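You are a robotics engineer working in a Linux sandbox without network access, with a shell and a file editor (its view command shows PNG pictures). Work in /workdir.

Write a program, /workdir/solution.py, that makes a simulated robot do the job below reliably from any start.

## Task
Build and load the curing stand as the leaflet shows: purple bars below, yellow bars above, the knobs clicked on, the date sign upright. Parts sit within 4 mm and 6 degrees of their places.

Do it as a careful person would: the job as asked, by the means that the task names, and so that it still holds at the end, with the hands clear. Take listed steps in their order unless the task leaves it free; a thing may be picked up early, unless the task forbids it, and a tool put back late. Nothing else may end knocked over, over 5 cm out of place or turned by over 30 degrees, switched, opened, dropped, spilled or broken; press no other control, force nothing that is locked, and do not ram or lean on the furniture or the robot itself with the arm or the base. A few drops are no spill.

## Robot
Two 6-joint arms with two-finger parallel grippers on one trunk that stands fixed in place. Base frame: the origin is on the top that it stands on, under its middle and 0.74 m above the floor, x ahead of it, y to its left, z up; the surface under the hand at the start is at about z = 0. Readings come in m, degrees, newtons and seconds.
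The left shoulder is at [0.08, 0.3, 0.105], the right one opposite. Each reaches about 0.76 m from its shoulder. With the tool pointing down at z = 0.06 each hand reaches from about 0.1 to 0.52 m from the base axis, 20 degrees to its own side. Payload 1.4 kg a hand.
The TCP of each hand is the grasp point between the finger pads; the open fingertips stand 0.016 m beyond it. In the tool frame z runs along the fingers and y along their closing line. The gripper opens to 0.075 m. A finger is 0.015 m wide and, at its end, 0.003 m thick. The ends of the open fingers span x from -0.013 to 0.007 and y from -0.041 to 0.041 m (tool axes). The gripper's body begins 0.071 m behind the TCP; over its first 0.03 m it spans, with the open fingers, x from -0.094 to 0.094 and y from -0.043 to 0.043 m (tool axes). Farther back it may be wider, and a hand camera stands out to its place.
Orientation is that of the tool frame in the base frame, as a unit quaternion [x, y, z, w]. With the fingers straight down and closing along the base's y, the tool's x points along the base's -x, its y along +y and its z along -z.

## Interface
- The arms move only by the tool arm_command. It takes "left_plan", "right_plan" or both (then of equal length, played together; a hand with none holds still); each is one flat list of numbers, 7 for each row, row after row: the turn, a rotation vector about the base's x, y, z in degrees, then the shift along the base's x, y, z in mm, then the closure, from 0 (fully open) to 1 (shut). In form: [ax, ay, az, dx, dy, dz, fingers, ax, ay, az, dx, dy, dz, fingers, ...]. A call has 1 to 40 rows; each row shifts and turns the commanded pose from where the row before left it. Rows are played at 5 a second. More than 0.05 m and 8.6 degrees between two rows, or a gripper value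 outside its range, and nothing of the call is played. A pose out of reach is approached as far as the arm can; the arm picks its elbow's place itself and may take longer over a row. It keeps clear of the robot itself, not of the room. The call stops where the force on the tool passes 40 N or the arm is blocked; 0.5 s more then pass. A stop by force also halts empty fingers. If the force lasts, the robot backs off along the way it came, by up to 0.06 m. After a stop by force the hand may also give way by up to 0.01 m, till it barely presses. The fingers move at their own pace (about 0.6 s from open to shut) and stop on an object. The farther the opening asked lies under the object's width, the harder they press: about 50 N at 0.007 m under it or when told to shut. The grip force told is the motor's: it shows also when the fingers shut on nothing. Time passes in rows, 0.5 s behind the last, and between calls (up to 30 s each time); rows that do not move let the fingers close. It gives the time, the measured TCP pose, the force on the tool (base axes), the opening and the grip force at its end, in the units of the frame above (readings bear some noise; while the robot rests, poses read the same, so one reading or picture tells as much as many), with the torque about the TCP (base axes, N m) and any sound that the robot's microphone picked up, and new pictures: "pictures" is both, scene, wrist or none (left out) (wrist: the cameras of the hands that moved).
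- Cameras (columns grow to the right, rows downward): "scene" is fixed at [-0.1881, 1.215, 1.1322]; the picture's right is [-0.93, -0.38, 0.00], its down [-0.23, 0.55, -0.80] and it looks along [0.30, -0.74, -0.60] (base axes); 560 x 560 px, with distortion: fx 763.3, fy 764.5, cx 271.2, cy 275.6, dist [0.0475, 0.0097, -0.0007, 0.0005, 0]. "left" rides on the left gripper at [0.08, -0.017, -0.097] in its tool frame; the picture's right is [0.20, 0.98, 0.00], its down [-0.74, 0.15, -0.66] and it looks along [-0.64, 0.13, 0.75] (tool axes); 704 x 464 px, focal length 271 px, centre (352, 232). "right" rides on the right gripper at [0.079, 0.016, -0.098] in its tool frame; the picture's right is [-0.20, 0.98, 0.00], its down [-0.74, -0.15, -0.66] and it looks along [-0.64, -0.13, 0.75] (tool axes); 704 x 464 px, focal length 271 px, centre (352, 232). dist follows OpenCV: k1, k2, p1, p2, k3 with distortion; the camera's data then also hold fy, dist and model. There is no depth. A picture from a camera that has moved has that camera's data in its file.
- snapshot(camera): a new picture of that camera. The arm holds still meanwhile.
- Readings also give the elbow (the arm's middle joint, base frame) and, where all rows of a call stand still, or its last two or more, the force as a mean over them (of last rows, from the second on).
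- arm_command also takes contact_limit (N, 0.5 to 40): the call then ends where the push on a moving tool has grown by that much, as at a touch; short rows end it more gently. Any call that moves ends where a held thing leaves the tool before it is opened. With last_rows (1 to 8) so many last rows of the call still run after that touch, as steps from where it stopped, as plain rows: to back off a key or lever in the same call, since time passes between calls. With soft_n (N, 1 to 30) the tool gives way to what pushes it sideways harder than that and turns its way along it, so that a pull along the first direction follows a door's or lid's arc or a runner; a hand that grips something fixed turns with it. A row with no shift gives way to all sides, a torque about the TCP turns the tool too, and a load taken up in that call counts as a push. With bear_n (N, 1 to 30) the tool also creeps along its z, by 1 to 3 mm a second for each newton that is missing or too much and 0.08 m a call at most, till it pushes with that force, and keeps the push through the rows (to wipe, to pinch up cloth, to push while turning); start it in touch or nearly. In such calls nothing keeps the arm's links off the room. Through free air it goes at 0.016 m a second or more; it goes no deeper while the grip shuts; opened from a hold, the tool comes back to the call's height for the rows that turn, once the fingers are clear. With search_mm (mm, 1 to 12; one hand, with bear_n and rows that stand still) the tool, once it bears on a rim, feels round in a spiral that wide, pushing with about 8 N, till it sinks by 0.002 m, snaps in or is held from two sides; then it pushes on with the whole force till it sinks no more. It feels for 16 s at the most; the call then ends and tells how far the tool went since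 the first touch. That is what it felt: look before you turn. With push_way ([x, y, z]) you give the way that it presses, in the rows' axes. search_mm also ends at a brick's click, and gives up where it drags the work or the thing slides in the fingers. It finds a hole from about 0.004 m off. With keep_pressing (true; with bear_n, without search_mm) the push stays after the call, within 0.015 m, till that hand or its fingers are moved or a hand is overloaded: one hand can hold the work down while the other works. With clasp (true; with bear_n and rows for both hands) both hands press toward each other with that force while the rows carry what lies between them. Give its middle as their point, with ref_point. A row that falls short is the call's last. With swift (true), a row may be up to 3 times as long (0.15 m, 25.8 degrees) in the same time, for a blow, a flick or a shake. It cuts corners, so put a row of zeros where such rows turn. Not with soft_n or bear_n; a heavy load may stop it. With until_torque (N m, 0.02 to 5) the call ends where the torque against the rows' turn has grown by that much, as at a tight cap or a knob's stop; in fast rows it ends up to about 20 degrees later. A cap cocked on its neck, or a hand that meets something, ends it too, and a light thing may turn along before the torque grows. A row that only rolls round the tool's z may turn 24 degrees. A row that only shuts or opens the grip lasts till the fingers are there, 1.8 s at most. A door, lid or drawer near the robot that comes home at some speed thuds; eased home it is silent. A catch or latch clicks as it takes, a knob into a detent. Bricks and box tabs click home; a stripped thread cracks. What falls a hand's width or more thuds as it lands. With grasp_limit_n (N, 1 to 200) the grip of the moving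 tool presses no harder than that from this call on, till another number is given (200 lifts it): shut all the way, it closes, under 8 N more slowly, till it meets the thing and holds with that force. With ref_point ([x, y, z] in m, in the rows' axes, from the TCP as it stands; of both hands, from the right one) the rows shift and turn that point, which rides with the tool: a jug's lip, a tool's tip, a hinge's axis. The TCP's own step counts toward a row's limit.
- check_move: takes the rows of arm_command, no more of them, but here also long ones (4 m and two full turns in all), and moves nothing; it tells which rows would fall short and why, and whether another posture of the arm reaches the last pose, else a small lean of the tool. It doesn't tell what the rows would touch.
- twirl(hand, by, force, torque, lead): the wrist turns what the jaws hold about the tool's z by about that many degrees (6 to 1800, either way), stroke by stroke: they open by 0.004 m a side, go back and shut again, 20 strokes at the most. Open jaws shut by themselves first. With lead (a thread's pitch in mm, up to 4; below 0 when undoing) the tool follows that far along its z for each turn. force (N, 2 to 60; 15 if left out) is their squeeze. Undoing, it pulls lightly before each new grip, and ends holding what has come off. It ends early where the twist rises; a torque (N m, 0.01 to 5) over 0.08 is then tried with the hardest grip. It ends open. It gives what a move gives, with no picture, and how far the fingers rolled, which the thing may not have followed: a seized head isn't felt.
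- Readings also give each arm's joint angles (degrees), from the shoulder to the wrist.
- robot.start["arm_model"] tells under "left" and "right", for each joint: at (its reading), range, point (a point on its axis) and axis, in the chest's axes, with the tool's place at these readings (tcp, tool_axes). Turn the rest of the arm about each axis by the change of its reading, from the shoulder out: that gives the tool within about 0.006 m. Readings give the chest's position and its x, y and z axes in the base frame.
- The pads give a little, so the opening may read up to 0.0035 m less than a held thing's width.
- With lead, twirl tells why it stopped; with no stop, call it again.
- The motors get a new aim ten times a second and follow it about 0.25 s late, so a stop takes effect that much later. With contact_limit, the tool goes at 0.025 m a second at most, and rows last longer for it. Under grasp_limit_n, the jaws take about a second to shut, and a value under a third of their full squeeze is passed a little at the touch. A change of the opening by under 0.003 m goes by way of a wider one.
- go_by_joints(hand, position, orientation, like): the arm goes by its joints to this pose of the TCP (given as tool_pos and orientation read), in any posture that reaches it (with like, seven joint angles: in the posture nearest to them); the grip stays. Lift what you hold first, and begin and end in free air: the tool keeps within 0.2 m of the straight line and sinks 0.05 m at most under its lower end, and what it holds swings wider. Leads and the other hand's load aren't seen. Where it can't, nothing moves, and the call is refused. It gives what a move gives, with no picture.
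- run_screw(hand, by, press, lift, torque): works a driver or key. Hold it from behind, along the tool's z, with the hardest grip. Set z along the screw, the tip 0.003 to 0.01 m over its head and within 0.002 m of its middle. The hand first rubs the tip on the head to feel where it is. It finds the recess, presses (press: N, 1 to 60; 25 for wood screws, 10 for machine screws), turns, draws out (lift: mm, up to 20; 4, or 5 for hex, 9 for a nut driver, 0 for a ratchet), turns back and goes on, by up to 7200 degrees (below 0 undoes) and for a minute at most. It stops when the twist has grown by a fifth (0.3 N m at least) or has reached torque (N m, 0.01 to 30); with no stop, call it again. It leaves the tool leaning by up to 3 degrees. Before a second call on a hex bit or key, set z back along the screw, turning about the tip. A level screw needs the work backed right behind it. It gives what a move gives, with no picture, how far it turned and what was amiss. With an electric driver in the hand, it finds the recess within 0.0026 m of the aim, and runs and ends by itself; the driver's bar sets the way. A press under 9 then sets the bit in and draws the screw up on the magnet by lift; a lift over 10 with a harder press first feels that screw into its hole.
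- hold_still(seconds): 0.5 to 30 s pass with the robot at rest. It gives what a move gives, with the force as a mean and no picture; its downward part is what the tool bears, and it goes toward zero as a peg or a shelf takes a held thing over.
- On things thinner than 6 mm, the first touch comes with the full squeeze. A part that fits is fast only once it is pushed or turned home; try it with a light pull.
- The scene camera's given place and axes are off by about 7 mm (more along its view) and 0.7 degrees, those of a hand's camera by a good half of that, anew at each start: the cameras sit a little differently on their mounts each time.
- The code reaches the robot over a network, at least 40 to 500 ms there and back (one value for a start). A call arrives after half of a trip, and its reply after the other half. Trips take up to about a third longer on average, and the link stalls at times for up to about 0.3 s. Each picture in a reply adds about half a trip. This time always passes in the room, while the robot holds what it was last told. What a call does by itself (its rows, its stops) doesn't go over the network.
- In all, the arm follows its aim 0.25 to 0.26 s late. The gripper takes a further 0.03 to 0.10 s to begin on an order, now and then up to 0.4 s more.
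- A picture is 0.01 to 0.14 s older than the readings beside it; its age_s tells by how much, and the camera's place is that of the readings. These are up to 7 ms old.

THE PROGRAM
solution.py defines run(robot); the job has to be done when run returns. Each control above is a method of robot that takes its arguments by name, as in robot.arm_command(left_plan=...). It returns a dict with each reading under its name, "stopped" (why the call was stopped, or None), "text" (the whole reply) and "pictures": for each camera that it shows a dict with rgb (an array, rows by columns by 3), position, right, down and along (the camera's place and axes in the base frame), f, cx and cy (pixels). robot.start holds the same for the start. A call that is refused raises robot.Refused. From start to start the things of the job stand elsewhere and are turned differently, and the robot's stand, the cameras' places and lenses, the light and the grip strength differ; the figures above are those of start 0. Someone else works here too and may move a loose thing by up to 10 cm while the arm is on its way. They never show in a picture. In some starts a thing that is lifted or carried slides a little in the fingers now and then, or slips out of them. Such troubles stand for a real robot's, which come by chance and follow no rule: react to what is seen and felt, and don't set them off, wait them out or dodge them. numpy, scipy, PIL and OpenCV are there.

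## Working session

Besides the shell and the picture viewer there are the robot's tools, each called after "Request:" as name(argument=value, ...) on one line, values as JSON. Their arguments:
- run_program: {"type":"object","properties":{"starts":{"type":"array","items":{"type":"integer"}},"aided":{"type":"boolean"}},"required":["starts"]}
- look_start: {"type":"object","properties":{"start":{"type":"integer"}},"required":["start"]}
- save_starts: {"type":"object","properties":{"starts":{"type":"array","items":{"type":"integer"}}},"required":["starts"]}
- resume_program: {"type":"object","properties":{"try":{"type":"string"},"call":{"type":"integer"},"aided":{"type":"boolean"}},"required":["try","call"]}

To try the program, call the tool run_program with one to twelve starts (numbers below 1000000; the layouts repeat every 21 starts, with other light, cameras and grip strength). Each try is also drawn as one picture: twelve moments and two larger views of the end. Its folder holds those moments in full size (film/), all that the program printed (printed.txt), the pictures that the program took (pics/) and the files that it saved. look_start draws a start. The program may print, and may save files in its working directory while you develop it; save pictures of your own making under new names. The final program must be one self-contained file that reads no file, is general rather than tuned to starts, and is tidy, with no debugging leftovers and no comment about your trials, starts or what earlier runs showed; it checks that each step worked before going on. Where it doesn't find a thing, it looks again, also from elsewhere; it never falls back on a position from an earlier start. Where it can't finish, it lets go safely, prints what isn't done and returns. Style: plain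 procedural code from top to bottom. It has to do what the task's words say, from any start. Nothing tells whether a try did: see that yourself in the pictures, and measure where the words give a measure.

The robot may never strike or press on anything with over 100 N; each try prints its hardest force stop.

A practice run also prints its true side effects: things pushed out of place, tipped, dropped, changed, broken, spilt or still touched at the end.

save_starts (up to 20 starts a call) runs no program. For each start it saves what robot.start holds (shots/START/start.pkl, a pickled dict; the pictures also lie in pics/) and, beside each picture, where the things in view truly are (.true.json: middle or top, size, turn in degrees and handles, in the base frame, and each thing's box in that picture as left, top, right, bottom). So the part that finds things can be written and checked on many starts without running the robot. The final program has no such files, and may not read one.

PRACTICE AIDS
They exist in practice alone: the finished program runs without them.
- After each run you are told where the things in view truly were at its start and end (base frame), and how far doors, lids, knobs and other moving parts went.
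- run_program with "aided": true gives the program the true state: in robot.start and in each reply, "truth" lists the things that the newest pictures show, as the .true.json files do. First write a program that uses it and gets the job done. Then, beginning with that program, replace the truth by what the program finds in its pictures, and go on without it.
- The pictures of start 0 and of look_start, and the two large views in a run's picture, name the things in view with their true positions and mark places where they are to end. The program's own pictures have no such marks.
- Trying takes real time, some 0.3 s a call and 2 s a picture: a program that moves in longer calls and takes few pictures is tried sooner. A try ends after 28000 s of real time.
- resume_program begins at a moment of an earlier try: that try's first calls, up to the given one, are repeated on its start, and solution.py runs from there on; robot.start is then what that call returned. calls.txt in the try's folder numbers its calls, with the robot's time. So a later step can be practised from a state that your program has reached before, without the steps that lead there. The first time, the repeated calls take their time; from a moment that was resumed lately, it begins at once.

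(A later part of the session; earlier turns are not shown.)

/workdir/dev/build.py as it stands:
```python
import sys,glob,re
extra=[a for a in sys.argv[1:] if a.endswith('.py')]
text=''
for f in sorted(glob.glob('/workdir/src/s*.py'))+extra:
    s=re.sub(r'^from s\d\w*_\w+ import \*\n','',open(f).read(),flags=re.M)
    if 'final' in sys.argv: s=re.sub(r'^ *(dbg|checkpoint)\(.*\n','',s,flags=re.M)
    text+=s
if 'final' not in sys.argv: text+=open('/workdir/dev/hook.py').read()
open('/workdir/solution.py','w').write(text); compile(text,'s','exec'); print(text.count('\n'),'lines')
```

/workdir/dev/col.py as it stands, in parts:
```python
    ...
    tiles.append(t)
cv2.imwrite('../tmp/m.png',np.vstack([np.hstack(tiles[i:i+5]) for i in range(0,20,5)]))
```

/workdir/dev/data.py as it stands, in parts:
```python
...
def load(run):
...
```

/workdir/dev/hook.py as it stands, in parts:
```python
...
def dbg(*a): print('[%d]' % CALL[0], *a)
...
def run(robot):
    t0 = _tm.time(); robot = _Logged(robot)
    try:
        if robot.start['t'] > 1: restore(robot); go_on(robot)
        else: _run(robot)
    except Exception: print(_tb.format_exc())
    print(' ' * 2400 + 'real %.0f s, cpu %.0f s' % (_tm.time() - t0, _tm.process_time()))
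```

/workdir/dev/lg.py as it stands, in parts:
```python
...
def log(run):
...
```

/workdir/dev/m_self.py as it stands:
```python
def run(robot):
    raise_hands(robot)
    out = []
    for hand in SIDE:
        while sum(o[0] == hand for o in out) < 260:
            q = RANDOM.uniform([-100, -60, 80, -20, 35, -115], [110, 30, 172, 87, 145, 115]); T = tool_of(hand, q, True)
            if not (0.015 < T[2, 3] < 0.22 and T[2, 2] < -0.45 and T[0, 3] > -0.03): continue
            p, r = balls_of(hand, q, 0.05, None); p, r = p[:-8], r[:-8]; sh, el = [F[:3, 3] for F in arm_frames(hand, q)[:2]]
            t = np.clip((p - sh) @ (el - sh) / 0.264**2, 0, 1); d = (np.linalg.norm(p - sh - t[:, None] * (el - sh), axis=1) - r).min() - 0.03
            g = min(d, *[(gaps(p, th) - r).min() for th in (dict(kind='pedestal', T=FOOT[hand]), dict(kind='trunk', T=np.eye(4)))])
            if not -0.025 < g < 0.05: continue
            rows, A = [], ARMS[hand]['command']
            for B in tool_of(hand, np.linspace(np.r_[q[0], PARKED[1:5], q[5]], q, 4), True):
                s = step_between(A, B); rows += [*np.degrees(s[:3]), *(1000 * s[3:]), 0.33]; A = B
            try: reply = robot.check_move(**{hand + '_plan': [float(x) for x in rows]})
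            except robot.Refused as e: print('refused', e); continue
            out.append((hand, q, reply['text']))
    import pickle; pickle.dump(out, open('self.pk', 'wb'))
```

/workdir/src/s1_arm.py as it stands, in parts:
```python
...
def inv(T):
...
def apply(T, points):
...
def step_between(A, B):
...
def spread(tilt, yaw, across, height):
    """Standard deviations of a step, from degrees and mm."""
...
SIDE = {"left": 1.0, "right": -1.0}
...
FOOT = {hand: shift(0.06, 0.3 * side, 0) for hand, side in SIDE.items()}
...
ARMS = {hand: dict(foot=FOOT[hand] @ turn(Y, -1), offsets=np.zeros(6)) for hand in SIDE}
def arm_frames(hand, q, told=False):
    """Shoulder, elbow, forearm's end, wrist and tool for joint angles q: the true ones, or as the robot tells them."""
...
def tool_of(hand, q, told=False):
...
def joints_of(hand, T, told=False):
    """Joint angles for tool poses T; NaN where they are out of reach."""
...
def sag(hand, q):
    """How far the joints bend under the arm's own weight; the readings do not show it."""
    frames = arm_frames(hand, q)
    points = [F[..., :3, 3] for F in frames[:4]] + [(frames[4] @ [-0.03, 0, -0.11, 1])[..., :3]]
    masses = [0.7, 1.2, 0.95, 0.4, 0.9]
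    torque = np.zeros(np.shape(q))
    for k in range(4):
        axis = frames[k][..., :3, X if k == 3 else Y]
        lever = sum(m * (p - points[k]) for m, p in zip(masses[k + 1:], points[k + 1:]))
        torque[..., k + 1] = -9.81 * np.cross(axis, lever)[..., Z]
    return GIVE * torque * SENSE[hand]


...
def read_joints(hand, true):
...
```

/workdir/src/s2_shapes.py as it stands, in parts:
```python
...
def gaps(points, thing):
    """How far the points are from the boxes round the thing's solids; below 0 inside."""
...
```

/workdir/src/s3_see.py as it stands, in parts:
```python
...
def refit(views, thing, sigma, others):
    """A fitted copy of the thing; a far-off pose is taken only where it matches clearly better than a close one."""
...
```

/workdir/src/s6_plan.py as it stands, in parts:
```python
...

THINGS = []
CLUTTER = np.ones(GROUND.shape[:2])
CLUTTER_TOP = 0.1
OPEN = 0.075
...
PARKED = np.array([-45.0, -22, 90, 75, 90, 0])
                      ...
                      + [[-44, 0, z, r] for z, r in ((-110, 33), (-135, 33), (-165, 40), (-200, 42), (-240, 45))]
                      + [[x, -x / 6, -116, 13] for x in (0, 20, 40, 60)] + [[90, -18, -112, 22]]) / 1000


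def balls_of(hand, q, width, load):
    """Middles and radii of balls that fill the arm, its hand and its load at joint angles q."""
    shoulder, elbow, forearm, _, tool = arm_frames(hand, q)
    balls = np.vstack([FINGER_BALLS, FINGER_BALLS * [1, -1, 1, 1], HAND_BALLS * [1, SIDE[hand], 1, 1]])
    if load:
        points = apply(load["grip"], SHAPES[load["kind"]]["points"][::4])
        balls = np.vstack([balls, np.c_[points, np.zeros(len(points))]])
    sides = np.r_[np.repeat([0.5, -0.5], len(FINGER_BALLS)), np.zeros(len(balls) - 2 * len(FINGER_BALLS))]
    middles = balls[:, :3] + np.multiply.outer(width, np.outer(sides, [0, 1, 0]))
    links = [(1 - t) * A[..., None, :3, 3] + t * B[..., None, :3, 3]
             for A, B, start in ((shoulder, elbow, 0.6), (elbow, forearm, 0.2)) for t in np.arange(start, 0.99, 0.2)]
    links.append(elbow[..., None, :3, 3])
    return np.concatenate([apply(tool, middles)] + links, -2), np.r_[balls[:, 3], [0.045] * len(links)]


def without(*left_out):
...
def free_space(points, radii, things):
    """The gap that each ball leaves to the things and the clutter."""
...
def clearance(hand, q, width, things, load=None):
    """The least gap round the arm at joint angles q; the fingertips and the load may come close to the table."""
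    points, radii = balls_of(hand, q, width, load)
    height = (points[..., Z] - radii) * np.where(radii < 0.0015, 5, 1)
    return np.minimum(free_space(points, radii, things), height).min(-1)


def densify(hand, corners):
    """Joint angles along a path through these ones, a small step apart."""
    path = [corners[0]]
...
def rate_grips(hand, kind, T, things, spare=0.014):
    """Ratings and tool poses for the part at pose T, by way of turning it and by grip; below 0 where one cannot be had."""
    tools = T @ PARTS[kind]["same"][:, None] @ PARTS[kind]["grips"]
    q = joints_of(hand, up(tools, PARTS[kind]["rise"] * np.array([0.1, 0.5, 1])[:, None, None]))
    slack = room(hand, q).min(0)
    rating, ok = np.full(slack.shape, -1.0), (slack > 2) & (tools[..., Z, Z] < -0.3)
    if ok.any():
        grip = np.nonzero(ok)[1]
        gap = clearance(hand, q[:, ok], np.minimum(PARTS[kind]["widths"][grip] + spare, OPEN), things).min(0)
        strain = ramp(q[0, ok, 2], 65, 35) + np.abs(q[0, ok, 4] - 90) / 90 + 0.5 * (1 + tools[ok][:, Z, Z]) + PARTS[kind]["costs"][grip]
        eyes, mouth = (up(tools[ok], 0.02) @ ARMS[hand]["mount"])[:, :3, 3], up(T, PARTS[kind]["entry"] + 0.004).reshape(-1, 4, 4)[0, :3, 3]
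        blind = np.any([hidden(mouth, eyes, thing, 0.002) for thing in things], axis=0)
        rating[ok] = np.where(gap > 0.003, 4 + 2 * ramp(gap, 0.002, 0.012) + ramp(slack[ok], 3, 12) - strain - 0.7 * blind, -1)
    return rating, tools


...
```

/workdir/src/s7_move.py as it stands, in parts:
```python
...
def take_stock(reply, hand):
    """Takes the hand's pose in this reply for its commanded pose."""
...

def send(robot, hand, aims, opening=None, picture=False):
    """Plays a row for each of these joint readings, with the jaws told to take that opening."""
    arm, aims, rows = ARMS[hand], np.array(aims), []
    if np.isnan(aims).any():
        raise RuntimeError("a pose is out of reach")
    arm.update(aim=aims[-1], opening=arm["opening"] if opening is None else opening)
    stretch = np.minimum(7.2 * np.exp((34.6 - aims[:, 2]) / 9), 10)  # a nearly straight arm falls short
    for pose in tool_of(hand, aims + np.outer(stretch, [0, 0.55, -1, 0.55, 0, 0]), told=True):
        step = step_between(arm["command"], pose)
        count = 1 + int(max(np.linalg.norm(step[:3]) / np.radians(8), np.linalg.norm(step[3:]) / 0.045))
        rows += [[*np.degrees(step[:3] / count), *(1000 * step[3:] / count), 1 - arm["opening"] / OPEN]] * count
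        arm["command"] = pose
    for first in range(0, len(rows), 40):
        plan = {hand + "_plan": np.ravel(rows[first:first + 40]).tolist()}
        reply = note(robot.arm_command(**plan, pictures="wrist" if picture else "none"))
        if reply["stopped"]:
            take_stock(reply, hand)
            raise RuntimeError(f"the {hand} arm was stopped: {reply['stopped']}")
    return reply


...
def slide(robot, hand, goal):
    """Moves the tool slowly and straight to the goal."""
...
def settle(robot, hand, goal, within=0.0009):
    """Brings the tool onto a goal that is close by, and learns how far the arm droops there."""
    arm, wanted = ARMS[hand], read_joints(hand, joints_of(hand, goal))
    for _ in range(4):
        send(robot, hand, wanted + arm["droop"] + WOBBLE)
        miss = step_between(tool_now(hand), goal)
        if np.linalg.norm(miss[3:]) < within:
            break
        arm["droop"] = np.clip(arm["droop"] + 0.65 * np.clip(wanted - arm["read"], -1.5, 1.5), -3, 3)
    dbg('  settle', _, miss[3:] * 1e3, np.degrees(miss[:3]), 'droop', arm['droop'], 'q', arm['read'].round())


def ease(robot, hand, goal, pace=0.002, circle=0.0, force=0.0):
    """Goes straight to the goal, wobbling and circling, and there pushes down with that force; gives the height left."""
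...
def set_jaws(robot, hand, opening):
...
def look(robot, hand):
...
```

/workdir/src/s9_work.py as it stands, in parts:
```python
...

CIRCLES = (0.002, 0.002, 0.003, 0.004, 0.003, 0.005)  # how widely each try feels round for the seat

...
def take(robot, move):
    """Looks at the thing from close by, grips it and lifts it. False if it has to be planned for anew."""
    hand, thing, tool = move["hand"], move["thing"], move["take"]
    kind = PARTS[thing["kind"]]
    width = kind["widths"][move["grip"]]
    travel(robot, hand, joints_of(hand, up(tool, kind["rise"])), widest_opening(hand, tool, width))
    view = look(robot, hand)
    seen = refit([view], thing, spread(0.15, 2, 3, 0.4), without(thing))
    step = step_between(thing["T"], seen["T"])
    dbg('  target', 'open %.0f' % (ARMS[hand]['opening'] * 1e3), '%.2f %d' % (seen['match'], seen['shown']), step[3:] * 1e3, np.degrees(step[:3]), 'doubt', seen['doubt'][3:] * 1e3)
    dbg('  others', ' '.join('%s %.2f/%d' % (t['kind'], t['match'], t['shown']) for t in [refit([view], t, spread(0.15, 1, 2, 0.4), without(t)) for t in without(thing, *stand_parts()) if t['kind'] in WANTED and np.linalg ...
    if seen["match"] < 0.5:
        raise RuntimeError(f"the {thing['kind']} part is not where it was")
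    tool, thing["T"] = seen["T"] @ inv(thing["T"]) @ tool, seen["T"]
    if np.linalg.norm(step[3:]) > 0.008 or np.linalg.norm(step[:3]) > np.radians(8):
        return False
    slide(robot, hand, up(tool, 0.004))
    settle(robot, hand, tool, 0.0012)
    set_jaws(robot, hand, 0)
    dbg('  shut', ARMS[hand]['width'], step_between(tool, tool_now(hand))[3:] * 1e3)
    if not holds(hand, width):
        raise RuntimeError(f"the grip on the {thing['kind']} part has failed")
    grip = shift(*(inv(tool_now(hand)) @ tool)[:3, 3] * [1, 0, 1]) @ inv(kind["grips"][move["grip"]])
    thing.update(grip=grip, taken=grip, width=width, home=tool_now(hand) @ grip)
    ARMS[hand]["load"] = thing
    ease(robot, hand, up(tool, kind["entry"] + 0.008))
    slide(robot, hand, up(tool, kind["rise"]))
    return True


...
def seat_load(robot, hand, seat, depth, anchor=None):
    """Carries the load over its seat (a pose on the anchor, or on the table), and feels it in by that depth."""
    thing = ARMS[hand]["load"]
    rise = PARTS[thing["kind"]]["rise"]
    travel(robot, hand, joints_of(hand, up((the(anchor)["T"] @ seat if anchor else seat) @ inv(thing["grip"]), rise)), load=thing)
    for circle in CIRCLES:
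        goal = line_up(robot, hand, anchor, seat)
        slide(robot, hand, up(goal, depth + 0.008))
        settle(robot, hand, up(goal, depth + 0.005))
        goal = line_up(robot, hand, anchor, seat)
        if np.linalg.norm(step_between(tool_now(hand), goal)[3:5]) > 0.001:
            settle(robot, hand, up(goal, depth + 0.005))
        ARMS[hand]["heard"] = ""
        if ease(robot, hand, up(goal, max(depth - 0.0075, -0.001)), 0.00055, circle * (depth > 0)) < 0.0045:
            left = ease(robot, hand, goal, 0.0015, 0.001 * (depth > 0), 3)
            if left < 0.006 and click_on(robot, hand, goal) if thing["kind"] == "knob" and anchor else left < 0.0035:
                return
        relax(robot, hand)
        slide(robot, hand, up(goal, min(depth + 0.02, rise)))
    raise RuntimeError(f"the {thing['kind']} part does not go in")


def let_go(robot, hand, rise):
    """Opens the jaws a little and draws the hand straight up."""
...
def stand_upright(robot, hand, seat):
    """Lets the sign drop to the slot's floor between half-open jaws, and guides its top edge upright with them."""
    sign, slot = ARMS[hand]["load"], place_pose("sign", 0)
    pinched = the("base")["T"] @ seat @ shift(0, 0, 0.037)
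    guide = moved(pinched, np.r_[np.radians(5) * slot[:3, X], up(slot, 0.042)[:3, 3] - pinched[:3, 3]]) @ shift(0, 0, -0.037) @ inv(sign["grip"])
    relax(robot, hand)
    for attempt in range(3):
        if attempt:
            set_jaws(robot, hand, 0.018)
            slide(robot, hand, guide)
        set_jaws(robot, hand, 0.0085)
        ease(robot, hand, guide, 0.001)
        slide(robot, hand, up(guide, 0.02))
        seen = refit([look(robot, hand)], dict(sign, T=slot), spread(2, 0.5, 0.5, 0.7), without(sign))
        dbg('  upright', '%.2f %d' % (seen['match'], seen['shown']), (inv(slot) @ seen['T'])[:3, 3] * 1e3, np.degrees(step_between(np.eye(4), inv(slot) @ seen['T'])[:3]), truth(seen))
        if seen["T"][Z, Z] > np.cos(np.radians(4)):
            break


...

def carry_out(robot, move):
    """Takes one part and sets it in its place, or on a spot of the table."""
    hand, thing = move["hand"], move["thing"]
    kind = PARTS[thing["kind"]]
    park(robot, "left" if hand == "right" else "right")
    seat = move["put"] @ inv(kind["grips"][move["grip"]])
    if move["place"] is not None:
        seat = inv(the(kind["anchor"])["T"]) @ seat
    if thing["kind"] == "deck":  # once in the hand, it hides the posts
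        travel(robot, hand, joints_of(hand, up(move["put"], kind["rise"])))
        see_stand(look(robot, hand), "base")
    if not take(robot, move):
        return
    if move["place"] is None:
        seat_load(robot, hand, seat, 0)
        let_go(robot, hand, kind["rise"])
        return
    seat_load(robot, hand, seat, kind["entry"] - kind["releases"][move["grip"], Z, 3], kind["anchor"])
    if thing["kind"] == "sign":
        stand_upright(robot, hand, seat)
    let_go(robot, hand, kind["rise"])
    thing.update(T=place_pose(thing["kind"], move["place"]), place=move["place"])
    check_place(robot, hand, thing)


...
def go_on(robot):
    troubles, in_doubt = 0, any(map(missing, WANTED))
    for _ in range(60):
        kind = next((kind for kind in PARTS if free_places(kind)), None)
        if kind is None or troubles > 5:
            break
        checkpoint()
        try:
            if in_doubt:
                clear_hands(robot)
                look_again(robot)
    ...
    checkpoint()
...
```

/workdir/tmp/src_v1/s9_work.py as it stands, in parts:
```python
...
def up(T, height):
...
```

```bash
cd /workdir/dev; cat > v9.py <<'E'
from lg import *
import re,collections
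O=pickle.load(open('../runs/014_start44/self.pk','rb'))
for h in SIDE: ARMS[h].update(foot=FOOT[h],offsets=np.zeros(6))
R=[]
for h,q,t in O:
    bad="robot's body" in t and 'row 1' not in t and 'joint' not in t
    if not bad and 'every row' not in t: continue
    m=re.search(r'short by ([\d.]+) m',t)
    p,r=balls_of(h,q,0.05,None); p,r=p[:-8],r[:-8]; sh,el=[F[:3,3] for F in arm_frames(h,q)[:2]]
    tt=np.clip((p-sh)@(el-sh)/0.264**2,0,1); d=np.linalg.norm(p-sh-tt[:,None]*(el-sh),axis=1)-r
    gp=gaps(p,dict(kind='pedestal',T=FOOT[h]))-r; gt=gaps(p,dict(kind='trunk',T=np.eye(4)))-r
    cyl=np.hypot(np.linalg.norm(p[:,:2]-FOOT[h][:2,3],axis=1),np.maximum(p[:,2]-.105,0))-r
    R.append((bad,float(m.group(1)) if m else 0,d.min(),gp.min(),gt.min(),cyl.min(),d.argmin()-len(p),tt[d.argmin()],cyl.argmin()-len(p),q[2],q[3]))
R=np.array(R); print(len(R),R[:,0].sum())
far=R[:,4]>.05
print('near trunk',[(int(a),round(b*1e3),round(c*1e3)) for a,b,c in R[~far&(R[:,2]>.07)&(R[:,5]>.08)][:,[0,1,4]]])
R=R[far]
import cv2
im=np.full((700,1400,3),255,np.uint8)
for k,col in enumerate((3,5)):
  for r in R: cv2.circle(im,(int(r[2]*5000)+k*700,int((r[col]+(.04 if col==3 else 0))*5000)),4,(0,0,255) if r[0] else (0,160,0),-1)
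  for g in range(0,700,50): cv2.line(im,(g+k*700,0),(g+k*700,700),(220,)*3); cv2.line(im,(0,g),(1400,g),(220,)*3); cv2.putText(im,str(g//5),(g+k*700,12),0,.4,(0,0,0)); cv2.putText(im,str(g//5),(k*700,g),0,.4,(0,0,0))
cv2.imwrite('../tmp/m.png',im)
B=R[R[:,0]>0]; print((B[np.argsort(-np.minimum(B[:,2],B[:,5]-.01))[:14]]*[1,1e3,1e3,1e3,1e3,1e3,1,1,1,1,1]).round(1))
E
python v9.py
```

```text
319 142.0
near trunk [(1, 63, -18), (0, 0, 2), (1, 32, 1), (0, 0, 47), (0, 0, 42), (1, 45, -18), (0, 0, 15), (0, 0, 50), (0, 0, 27), (1, 20, -16), (0, 0, 16), (0, 0, 42), (0, 0, -12), (0, 0, 37), (0, 0, 41), (0, 0, 42)]
[[   1.    28.    81.    50.   346.7   92.7   -1.     0.    -1.   153.3   28.2]
 [   1.    20.    76.1   58.1  353.4  100.1   -1.     0.3 -162.   129.9   73.9]
 [   1.    28.    73.6   27.2  312.9   84.8  -98.     0.  -100.   148.    57.8]
 [   1.    14.    70.5   27.3  337.1   91.    -1.     0.1   -1.   139.7   52.6]
 [   1.    22.    69.    21.5  283.8   80.4  -18.     0.   -38.   156.4   53.4]
 [   1.    10.    68.7   41.2  275.5   88.1   -1.     0.    -1.   140.4   49.4]
 [   1.    12.    68.7   27.3  322.8   87.    -1.     0.2   -1.   134.9   63.8]
 [   1.     4.    68.1   47.4   77.2   98.1   -1.     0.3  -98.   138.5   72.9]
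 [   1.    11.    67.3   30.5   75.2   86.9   -7.     0.    -7.   162.1   38.9]
 [   1.    43.    82.7   30.2  327.8   77.2  -21.     0.  -112.   155.3   51.6]
 [   1.    25.    66.    19.5  295.9   80.5  -17.     0.    -7.   159.9   47.8]
 [   1.    22.    65.8   36.7  251.3   90.7   -1.     0.1   -1.   139.2   57.5]
 [   1.    16.    64.8   27.9  124.6   82.8  -30.     0.   -46.   137.8   75.8]
 [   1.    41.    67.3   30.4  326.7   73.4   -1.     0.3 -162.   132.9   70.4]]
```

View /workdir/tmp/m.png

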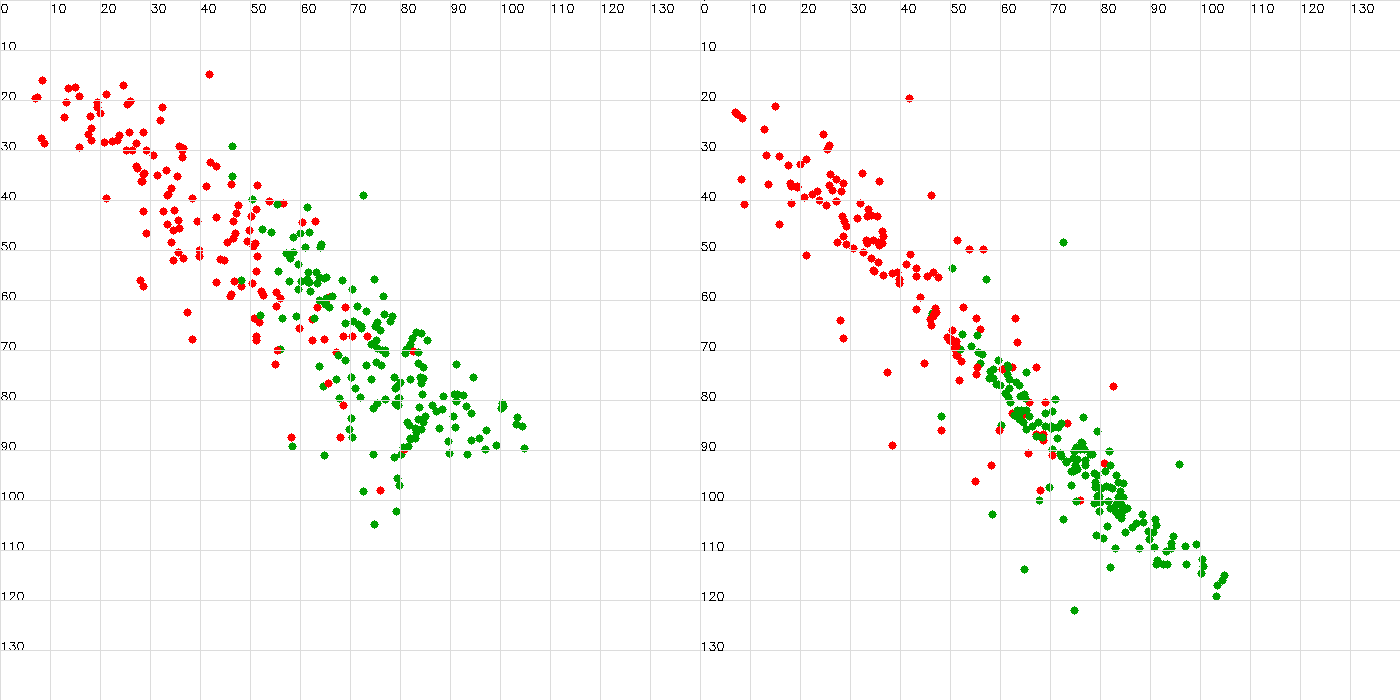

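```bash
cd /workdir/dev; cat > v10.py <<'E'
from lg import *
import re,collections
from scipy.optimize import minimize
O=pickle.load(open('../runs/014_start44/self.pk','rb'))
for h in SIDE: ARMS[h].update(foot=FOOT[h],offsets=np.zeros(6))
D=[]
for h,q,t in O:
    m=re.search(r"short: row 4 \(row 4: the arm would meet the robot's body; short by ([\d.]+) m",t)
    if not m and 'every row' not in t: continue
    p,r=balls_of(h,q,0.05,None); p,r=p[:-8],r[:-8]
    if (gaps(p,dict(kind='trunk',T=np.eye(4)))-r).min()<.02: continue
    D.append((h,q,float(m.group(1)) if m else 0,p,r))
D+=[('left',np.array([-44.7,-21.9,138.2,74.1,83.,37.]),1e-4,*[a[:-8] for a in balls_of('left',np.array([-44.7,-21.9,138.2,74.1,83.,37.]),.05,None)])]
print(len(D),sum(d[2]>0 for d in D))
y=np.array([d[2]>0 for d in D]); short=np.array([d[2] for d in D])
def feat(x):
    out=[]
    for h,q,s,p,r in D:
        F=arm_frames(h,q); sh,el=F[0][:3,3],F[1][:3,3]
        p=np.vstack([p,apply(F[4],np.array([[x[0],-x[1]*SIDE[h],x[2]]])/1e3)]); r=np.r_[r,x[3]/1e3]
        tt=np.clip((p-sh)@(el-sh)/0.264**2,0,1); d=np.linalg.norm(p-sh-tt[:,None]*(el-sh),axis=1)-r-x[4]/1e3
        cyl=np.hypot(np.linalg.norm(p[:,:2]-FOOT[h][:2,3],axis=1),np.maximum(p[:,2]-x[6]/1e3,0))-r-x[5]/1e3
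        out.append(min(d.min(),cyl.min()))
    return np.array(out)*1e3
def loss(x): f=feat(x); return np.sum(np.log1p(np.exp(np.clip(np.where(y,f,-f)/2,-30,6))))
x=minimize(loss,[90,18,-112,30,52,55,80.],method='Powell',options=dict(xtol=.05,ftol=1e-3,direc=np.eye(7)*5)).x; f=feat(x)
print(x,loss(x),'blocked but clear:',np.sort(f[y])[-12:],'free but hit:',np.sort(f[~y])[:12],'case',f[-1])
for i in np.argsort(-f*y)[:6]: print(D[i][0],D[i][1].round(),D[i][2],f[i],tool_of(D[i][0],D[i][1])[:3,3]*1e3)
E
python v10.py
```

```text
312 139
[  87.24   20.39 -109.33    2.26   55.64   -9.34   80.  ] 97.91741162228044 blocked but clear: [ 3.6   4.79  6.94  7.44  9.19 10.33 11.67 12.44 13.4  17.93 25.33 27.11] free but hit: [-9.22 -9.17 -9.07 -7.26 -5.22 -3.62 -3.14 -1.41 -0.4  -0.05  0.04  0.49] case -8.77111326286778
right [-49.  -5. 155.  52. 135. -67.] 0.043 27.11342958726994 [  11.74 -466.05   38.99]
left [-90. -21. 153.  28.  39. -31.] 0.028 25.326763614531725 [177.24 475.6   33.67]
right [-28.  -3. 148.  58. 116. -52.] 0.028 17.928950789539815 [  91.07 -434.05   21.  ]
right [-59. -27. 156.  53.  58.  70.] 0.022 13.396554787240937 [ 218.07 -324.77   38.26]
left [ 39.  13. 138.  73.  40.   0.] 0.004 12.43506912682283 [ 50.01 144.03  77.07]
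left [ 23. -24. 162.  39.  45.  86.] 0.011 11.67464525976692 [117.75 113.69  43.46]
```

```bash
cd /workdir/src; python - <<'E'
def sub(f,a,b,n=1):
    s=open(f).read(); assert s.count(a)==n,(f,a,s.count(a)); open(f,'w').write(s.replace(a,b))
f='s6_plan.py'
sub(f,'''    height = (points[..., Z] - radii) * np.where(radii < 0.0015, 5, 1)
    return np.minimum(free_space(points, radii, things), height).min(-1)
''','''    height = (points[..., Z] - radii) * np.where(radii < 0.0015, 5, 1)
    from_elbow = apply(inv(arm_frames(hand, q)[1]), points[..., :-len(LINK_BALLS), :])
    from_elbow[..., Z] -= np.clip(from_elbow[..., Z], -0.264, 0)
    to_upper_arm = np.linalg.norm(from_elbow, axis=-1) - radii[:-len(LINK_BALLS)] - 0.045
    return np.minimum(np.minimum(free_space(points, radii, things), height).min(-1), to_upper_arm.min(-1))
''')
sub(f,'''    shoulder, elbow, forearm, _, tool = arm_frames(hand, q)
    balls =''','''    frames = arm_frames(hand, q)
    balls =''')
sub(f,'''    links = [(1 - t) * A[..., None, :3, 3] + t * B[..., None, :3, 3]
             for A, B, start in ((shoulder, elbow, 0.6), (elbow, forearm, 0.2)) for t in np.arange(start, 0.99, 0.2)]
    links.append(elbow[..., None, :3, 3])
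    return np.concatenate([apply(tool, middles)] + links, -2), np.r_[balls[:, 3], [0.045] * len(links)]
''','''    links = LINK_BALLS @ np.stack([F[..., :3, 3] for F in frames[:3]], -2)
    return np.concatenate([apply(frames[-1], middles), links], -2), np.r_[balls[:, 3], [0.045] * len(LINK_BALLS)]
''')
sub(f,'''[[90, -18, -112, 22]]) / 1000
''','''[[90, -18, -112, 22]]) / 1000
# Balls along the arm, as shares of the shoulder, the elbow and the forearm's end.
LINK_BALLS = np.array([[t, 1 - t, 0] for t in (0.4, 0.2, 0)] + [[0, 1 - t, t] for t in (0.2, 0.4, 0.6, 0.8)])
''')
sub(f,'''    rating, ok = np.full(slack.shape, -1.0), (slack > 2) & (tools[..., Z, Z] < -0.3)
''','''    rating, ok = np.full(slack.shape, -1.0), (slack > 2) & (tools[..., Z, Z] < -0.3)
    for posture in BARRED[hand]:
        ok &= np.abs(q[0] - posture).max(-1) > 5
''')
sub(f,'''THINGS = []
''','''THINGS = []
BARRED = {hand: [] for hand in SIDE}  # postures in which an arm would meet the robot's body
''')
f='s7_move.py'
sub(f,'''def send(robot, hand, aims, opening=None, picture=False):
    """Plays a row for each of these joint readings, with the jaws told to take that opening."""
    arm, aims, rows = ARMS[hand], np.array(aims), []
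''','''def rows_for(hand, poses):
    """Rows from the commanded pose through these poses, none of them too long."""
    rows = []
    for before, pose in zip([ARMS[hand]["command"], *poses], poses):
        step = step_between(before, pose)
        count = 1 + int(max(np.linalg.norm(step[:3]) / np.radians(8), np.linalg.norm(step[3:]) / 0.045))
        rows += [[*np.degrees(step[:3] / count), *(1000 * step[3:] / count), 1 - ARMS[hand]["opening"] / OPEN]] * count
    return rows


def in_reach(robot, hand, tool):
    """Asks the robot whether the arm gets to that pose without meeting its body; bars the posture if not."""
    goal = read_joints(hand, joints_of(hand, tool))
    raised = np.r_[goal[0], PARKED[1:5], goal[5]]
    poses = tool_of(hand, np.vstack([np.linspace(ARMS[hand]["aim"], raised, 8), np.linspace(raised, goal, 4)])[1:], told=True)
    steps = [step_between(A, B) for A, B in zip([ARMS[hand]["command"], *poses], poses)]
    text = robot.check_move(**{hand + "_plan": np.ravel([[*np.degrees(s[:3]), *(1000 * s[3:]), 0.3] for s in steps]).tolist()})["text"]
    dbg('  reach', text[:200]) if 'every row' not in text else None
    if f"{len(steps)} (row" in text:
        BARRED[hand].append(joints_of(hand, tool))
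    return f"{len(steps)} (row" not in text


def send(robot, hand, aims, opening=None, picture=False):
    """Plays a row for each of these joint readings, with the jaws told to take that opening."""
    arm, aims = ARMS[hand], np.array(aims)
''')
sub(f,'''    for pose in tool_of(hand, aims + np.outer(stretch, [0, 0.55, -1, 0.55, 0, 0]), told=True):
        step = step_between(arm["command"], pose)
        count = 1 + int(max(np.linalg.norm(step[:3]) / np.radians(8), np.linalg.norm(step[3:]) / 0.045))
        rows += [[*np.degrees(step[:3] / count), *(1000 * step[3:] / count), 1 - arm["opening"] / OPEN]] * count
        arm["command"] = pose
''','''    poses = tool_of(hand, aims + np.outer(stretch, [0, 0.55, -1, 0.55, 0, 0]), told=True)
    rows, arm["command"] = rows_for(hand, poses), poses[-1]
''')
sub(f,'''        if reply["stopped"]:
            take_stock(reply, hand)
            raise RuntimeError(f"the {hand} arm was stopped: {reply['stopped']}")
''','''        if reply["stopped"] or "out of reach" in reply["text"]:
            take_stock(reply, hand)
            raise RuntimeError(f"the {hand} arm was stopped: {reply['stopped'] or 'a pose is out of reach'}")
''')
sub(f,'''    dbg('  settle', _, miss[3:] * 1e3, np.degrees(miss[:3]), 'droop', arm['droop'], 'q', arm['read'].round())
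''','''    dbg('  settle', _, miss[3:] * 1e3, np.degrees(miss[:3]), 'droop', arm['droop'], 'q', arm['read'].round())
    return np.linalg.norm(miss[3:])
''')
f='s9_work.py'
sub(f,'''    settle(robot, hand, tool, 0.0012)
''','''    if settle(robot, hand, tool, 0.0012) > 0.005:
        raise RuntimeError(f"the hand does not get round the {thing['kind']} part")
''')
sub(f,'''up(goal, max(depth - 0.0075, -0.001)), 0.00055, circle * (depth > 0))''','''up(goal, max(depth - 0.0075, -0.001)), pace, circle * (depth > 0))''')
sub(f,'''    for circle in CIRCLES:''','''    for circle, pace in SEARCHES:''')
sub(f,'''CIRCLES = (0.002, 0.002, 0.003, 0.004, 0.003, 0.005)  # how widely each try feels round for the seat''',
'''# How widely each try feels round for the seat, and how far it sinks in each row.
SEARCHES = np.array([(2, 0.55), (3, 0.4), (4, 0.4), (3, 0.3), (5, 0.3), (4, 0.3)]) / 1000''')
sub(f,'''    for attempt in range(3):
        if attempt:
            set_jaws(robot, hand, 0.018)
            slide(robot, hand, guide)
        set_jaws(robot, hand, 0.0085)
        ease(robot, hand, guide, 0.001)
        slide(robot, hand, up(guide, 0.02))
        seen = refit([look(robot, hand)], dict(sign, T=slot), spread(2, 0.5, 0.5, 0.7), without(sign))
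''','''    for attempt in range(4):
        if attempt:
            ease(robot, hand, guide)
            settle(robot, hand, guide, 0.0012)
        set_jaws(robot, hand, 0.0075)
        if not attempt:
            ease(robot, hand, guide, 0.001)
        set_jaws(robot, hand, 0.018)
        ease(robot, hand, up(guide, 0.025))
        seen = refit([look(robot, hand)], dict(sign, T=slot), spread(3, 0.5, 0.5, 0.7), without(sign))
''')
sub(f,'np.cos(np.radians(4)):','np.cos(np.radians(3.5)):')
sub(f,'''    let_go(robot, hand, kind["rise"])
    thing.update(T=place_pose''','''    let_go(robot, hand, kind["rise"] * (thing["kind"] != "sign"))
    thing.update(T=place_pose''')
sub(f,'''            carry_out(robot, move)
''','''            if in_reach(robot, move["hand"], move["take"]) and in_reach(robot, move["hand"], move["put"]):
                carry_out(robot, move)
''')
sub(f,'for _ in range(60):','for _ in range(100):')
E
cd ../dev; python - <<'E'
from lg import *
for run in ('009_start37','010_start37','011_start37','012_start37','013_start53','013_start55','013_start44'):
    L=log(run); print(run,[(n,L[n][2]['text'].split('out of reach')[1][:150].split('\n')[0]) for n in L if 'out of reach' in L[n][2]['text']][:3])
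L=log('014_start44'); print(L[30][2].keys()); print([L[n][2]['text'] for n in L if L[n][0]=='check_move' and 'short' in L[n][2]['text']][:3])
E
(python t_j.py 0 > ../tmp/j0.txt & python t_j.py 1 > ../tmp/j1.txt; wait); cat ../tmp/j0.txt ../tmp/j1.txt
```

```text
009_start37 []
010_start37 []
011_start37 []
012_start37 []
013_start53 [(91, ", approached as far as the arm can: row 1 (row 1: the arm would meet the robot's body; short by 0.009 m and 1.0 degrees)"), (92, ", approached as far as the arm can: row 1 (row 1: the arm would meet the robot's body; short by 0.012 m and 2.0 degrees)"), (93, ", approached as far as the arm can: row 1 (row 1: the arm would meet the robot's body; short by 0.01 m and 2.0 degrees)")]
013_start55 []
013_start44 []
dict_keys(['stopped', 'text', 'left hand would fall short', 'truth', 'pictures'])
["left hand would fall short: row 4 (row 4: the arm would meet the robot's body; short by 0.014 m and 5.0 degrees; no clear posture reaches the last pose from here; it does with the tool turned by [-11.0, 9.0, -5.0] degrees about the base axes)", 'left hand would fall short: row 1, 2, 3, 4 (row 1: joint 4 at its end (1 is at the shoulder); short by 0.438 m and 64.0 degrees; another posture of the arm reaches the last pose)', 'left hand would fall short: row 1, 2, 3, 4 (row 1: joint 4 at its end (1 is at the shoulder); short by 0.419 m and 132.0 degrees; another posture of the arm reaches the last pose)']
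006_start2 [0.32 0.18] 3s deck l5:13.3; sign l4:13.1
007_start22 [ 0.32 -0.12] 3s deck r8:13.5; knob l7:10.9; sign l5:12.9
007_start25 [0.32 0.2 ] 3s deck l1:13.0; sign l4:12.3
007_start29 [0.31 0.18] 3s deck l2:13.5; yellow l4:9.4; sign l5:13.0
6 [ 0.31 -0.13] 2s purple l25:10.9; deck r12:13.6; yellow r6:9.9; sign l5:12.9
9 [ 0.33 -0.21] 2s deck r10:13.1; yellow r21:6.7; sign l37:12.0
12 [ 0.3  -0.23] 2s deck r10:13.1; sign l37:11.9
14 [ 0.32 -0.  ] 2s purple l16:10.9; deck r6:13.0; yellow r12:10.8; sign l4:13.1
16 [0.32 0.09] 3s deck l13:13.3; sign l4:13.1
18 [0.28 0.12] 4s purple l15:9.5; deck l5:13.6; yellow relay[ 0.61 -0.11]32; sign l4:13.1
007_start21 [ 0.25 -0.06] 3s purple r21:8.8; deck r8:13.3; sign l38:10.1
007_start24 [0.18 0.03] 5s deck l4:13.8; yellow l5:10.1 relay[ 0.59 -0.13]29; sign l5:12.8
007_start26 [ 0.31 -0.12] 12s deck r8:13.5; yellow r18:10.7 X[ 0.27 -0.54]; sign l5:12.8
007_start32 [0.23 0.33] 8s deck l4:12.8; yellow l21:7.3 relay[ 0.19 -0.08]32; sign relay[0.28 0.71]30 l24:11.5
7 [ 0.33 -0.08] 2s deck r6:13.3; sign l5:12.9
10 [0.29 0.18] 3s deck l2:13.2; sign l4:13.1
13 [ 0.3  -0.03] 2s deck r12:13.6; sign l16:10.9
15 [ 0.29 -0.21] 2s deck r9:13.1; yellow r5:9.4; sign r36:12.2
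17 [0.31 0.18] 3s deck l5:13.5; sign l4:13.1
19 [0.31 0.28] 3s purple l4:9.7; deck l3:13.1; yellow l5:8.7; sign l5:12.9
```

```bash
cd /workdir/dev; sed -i "s/print(' ' \* 2400 + /print(' ' * 2400 + /" hook.py; python build.py
```

```text
1497 lines
```

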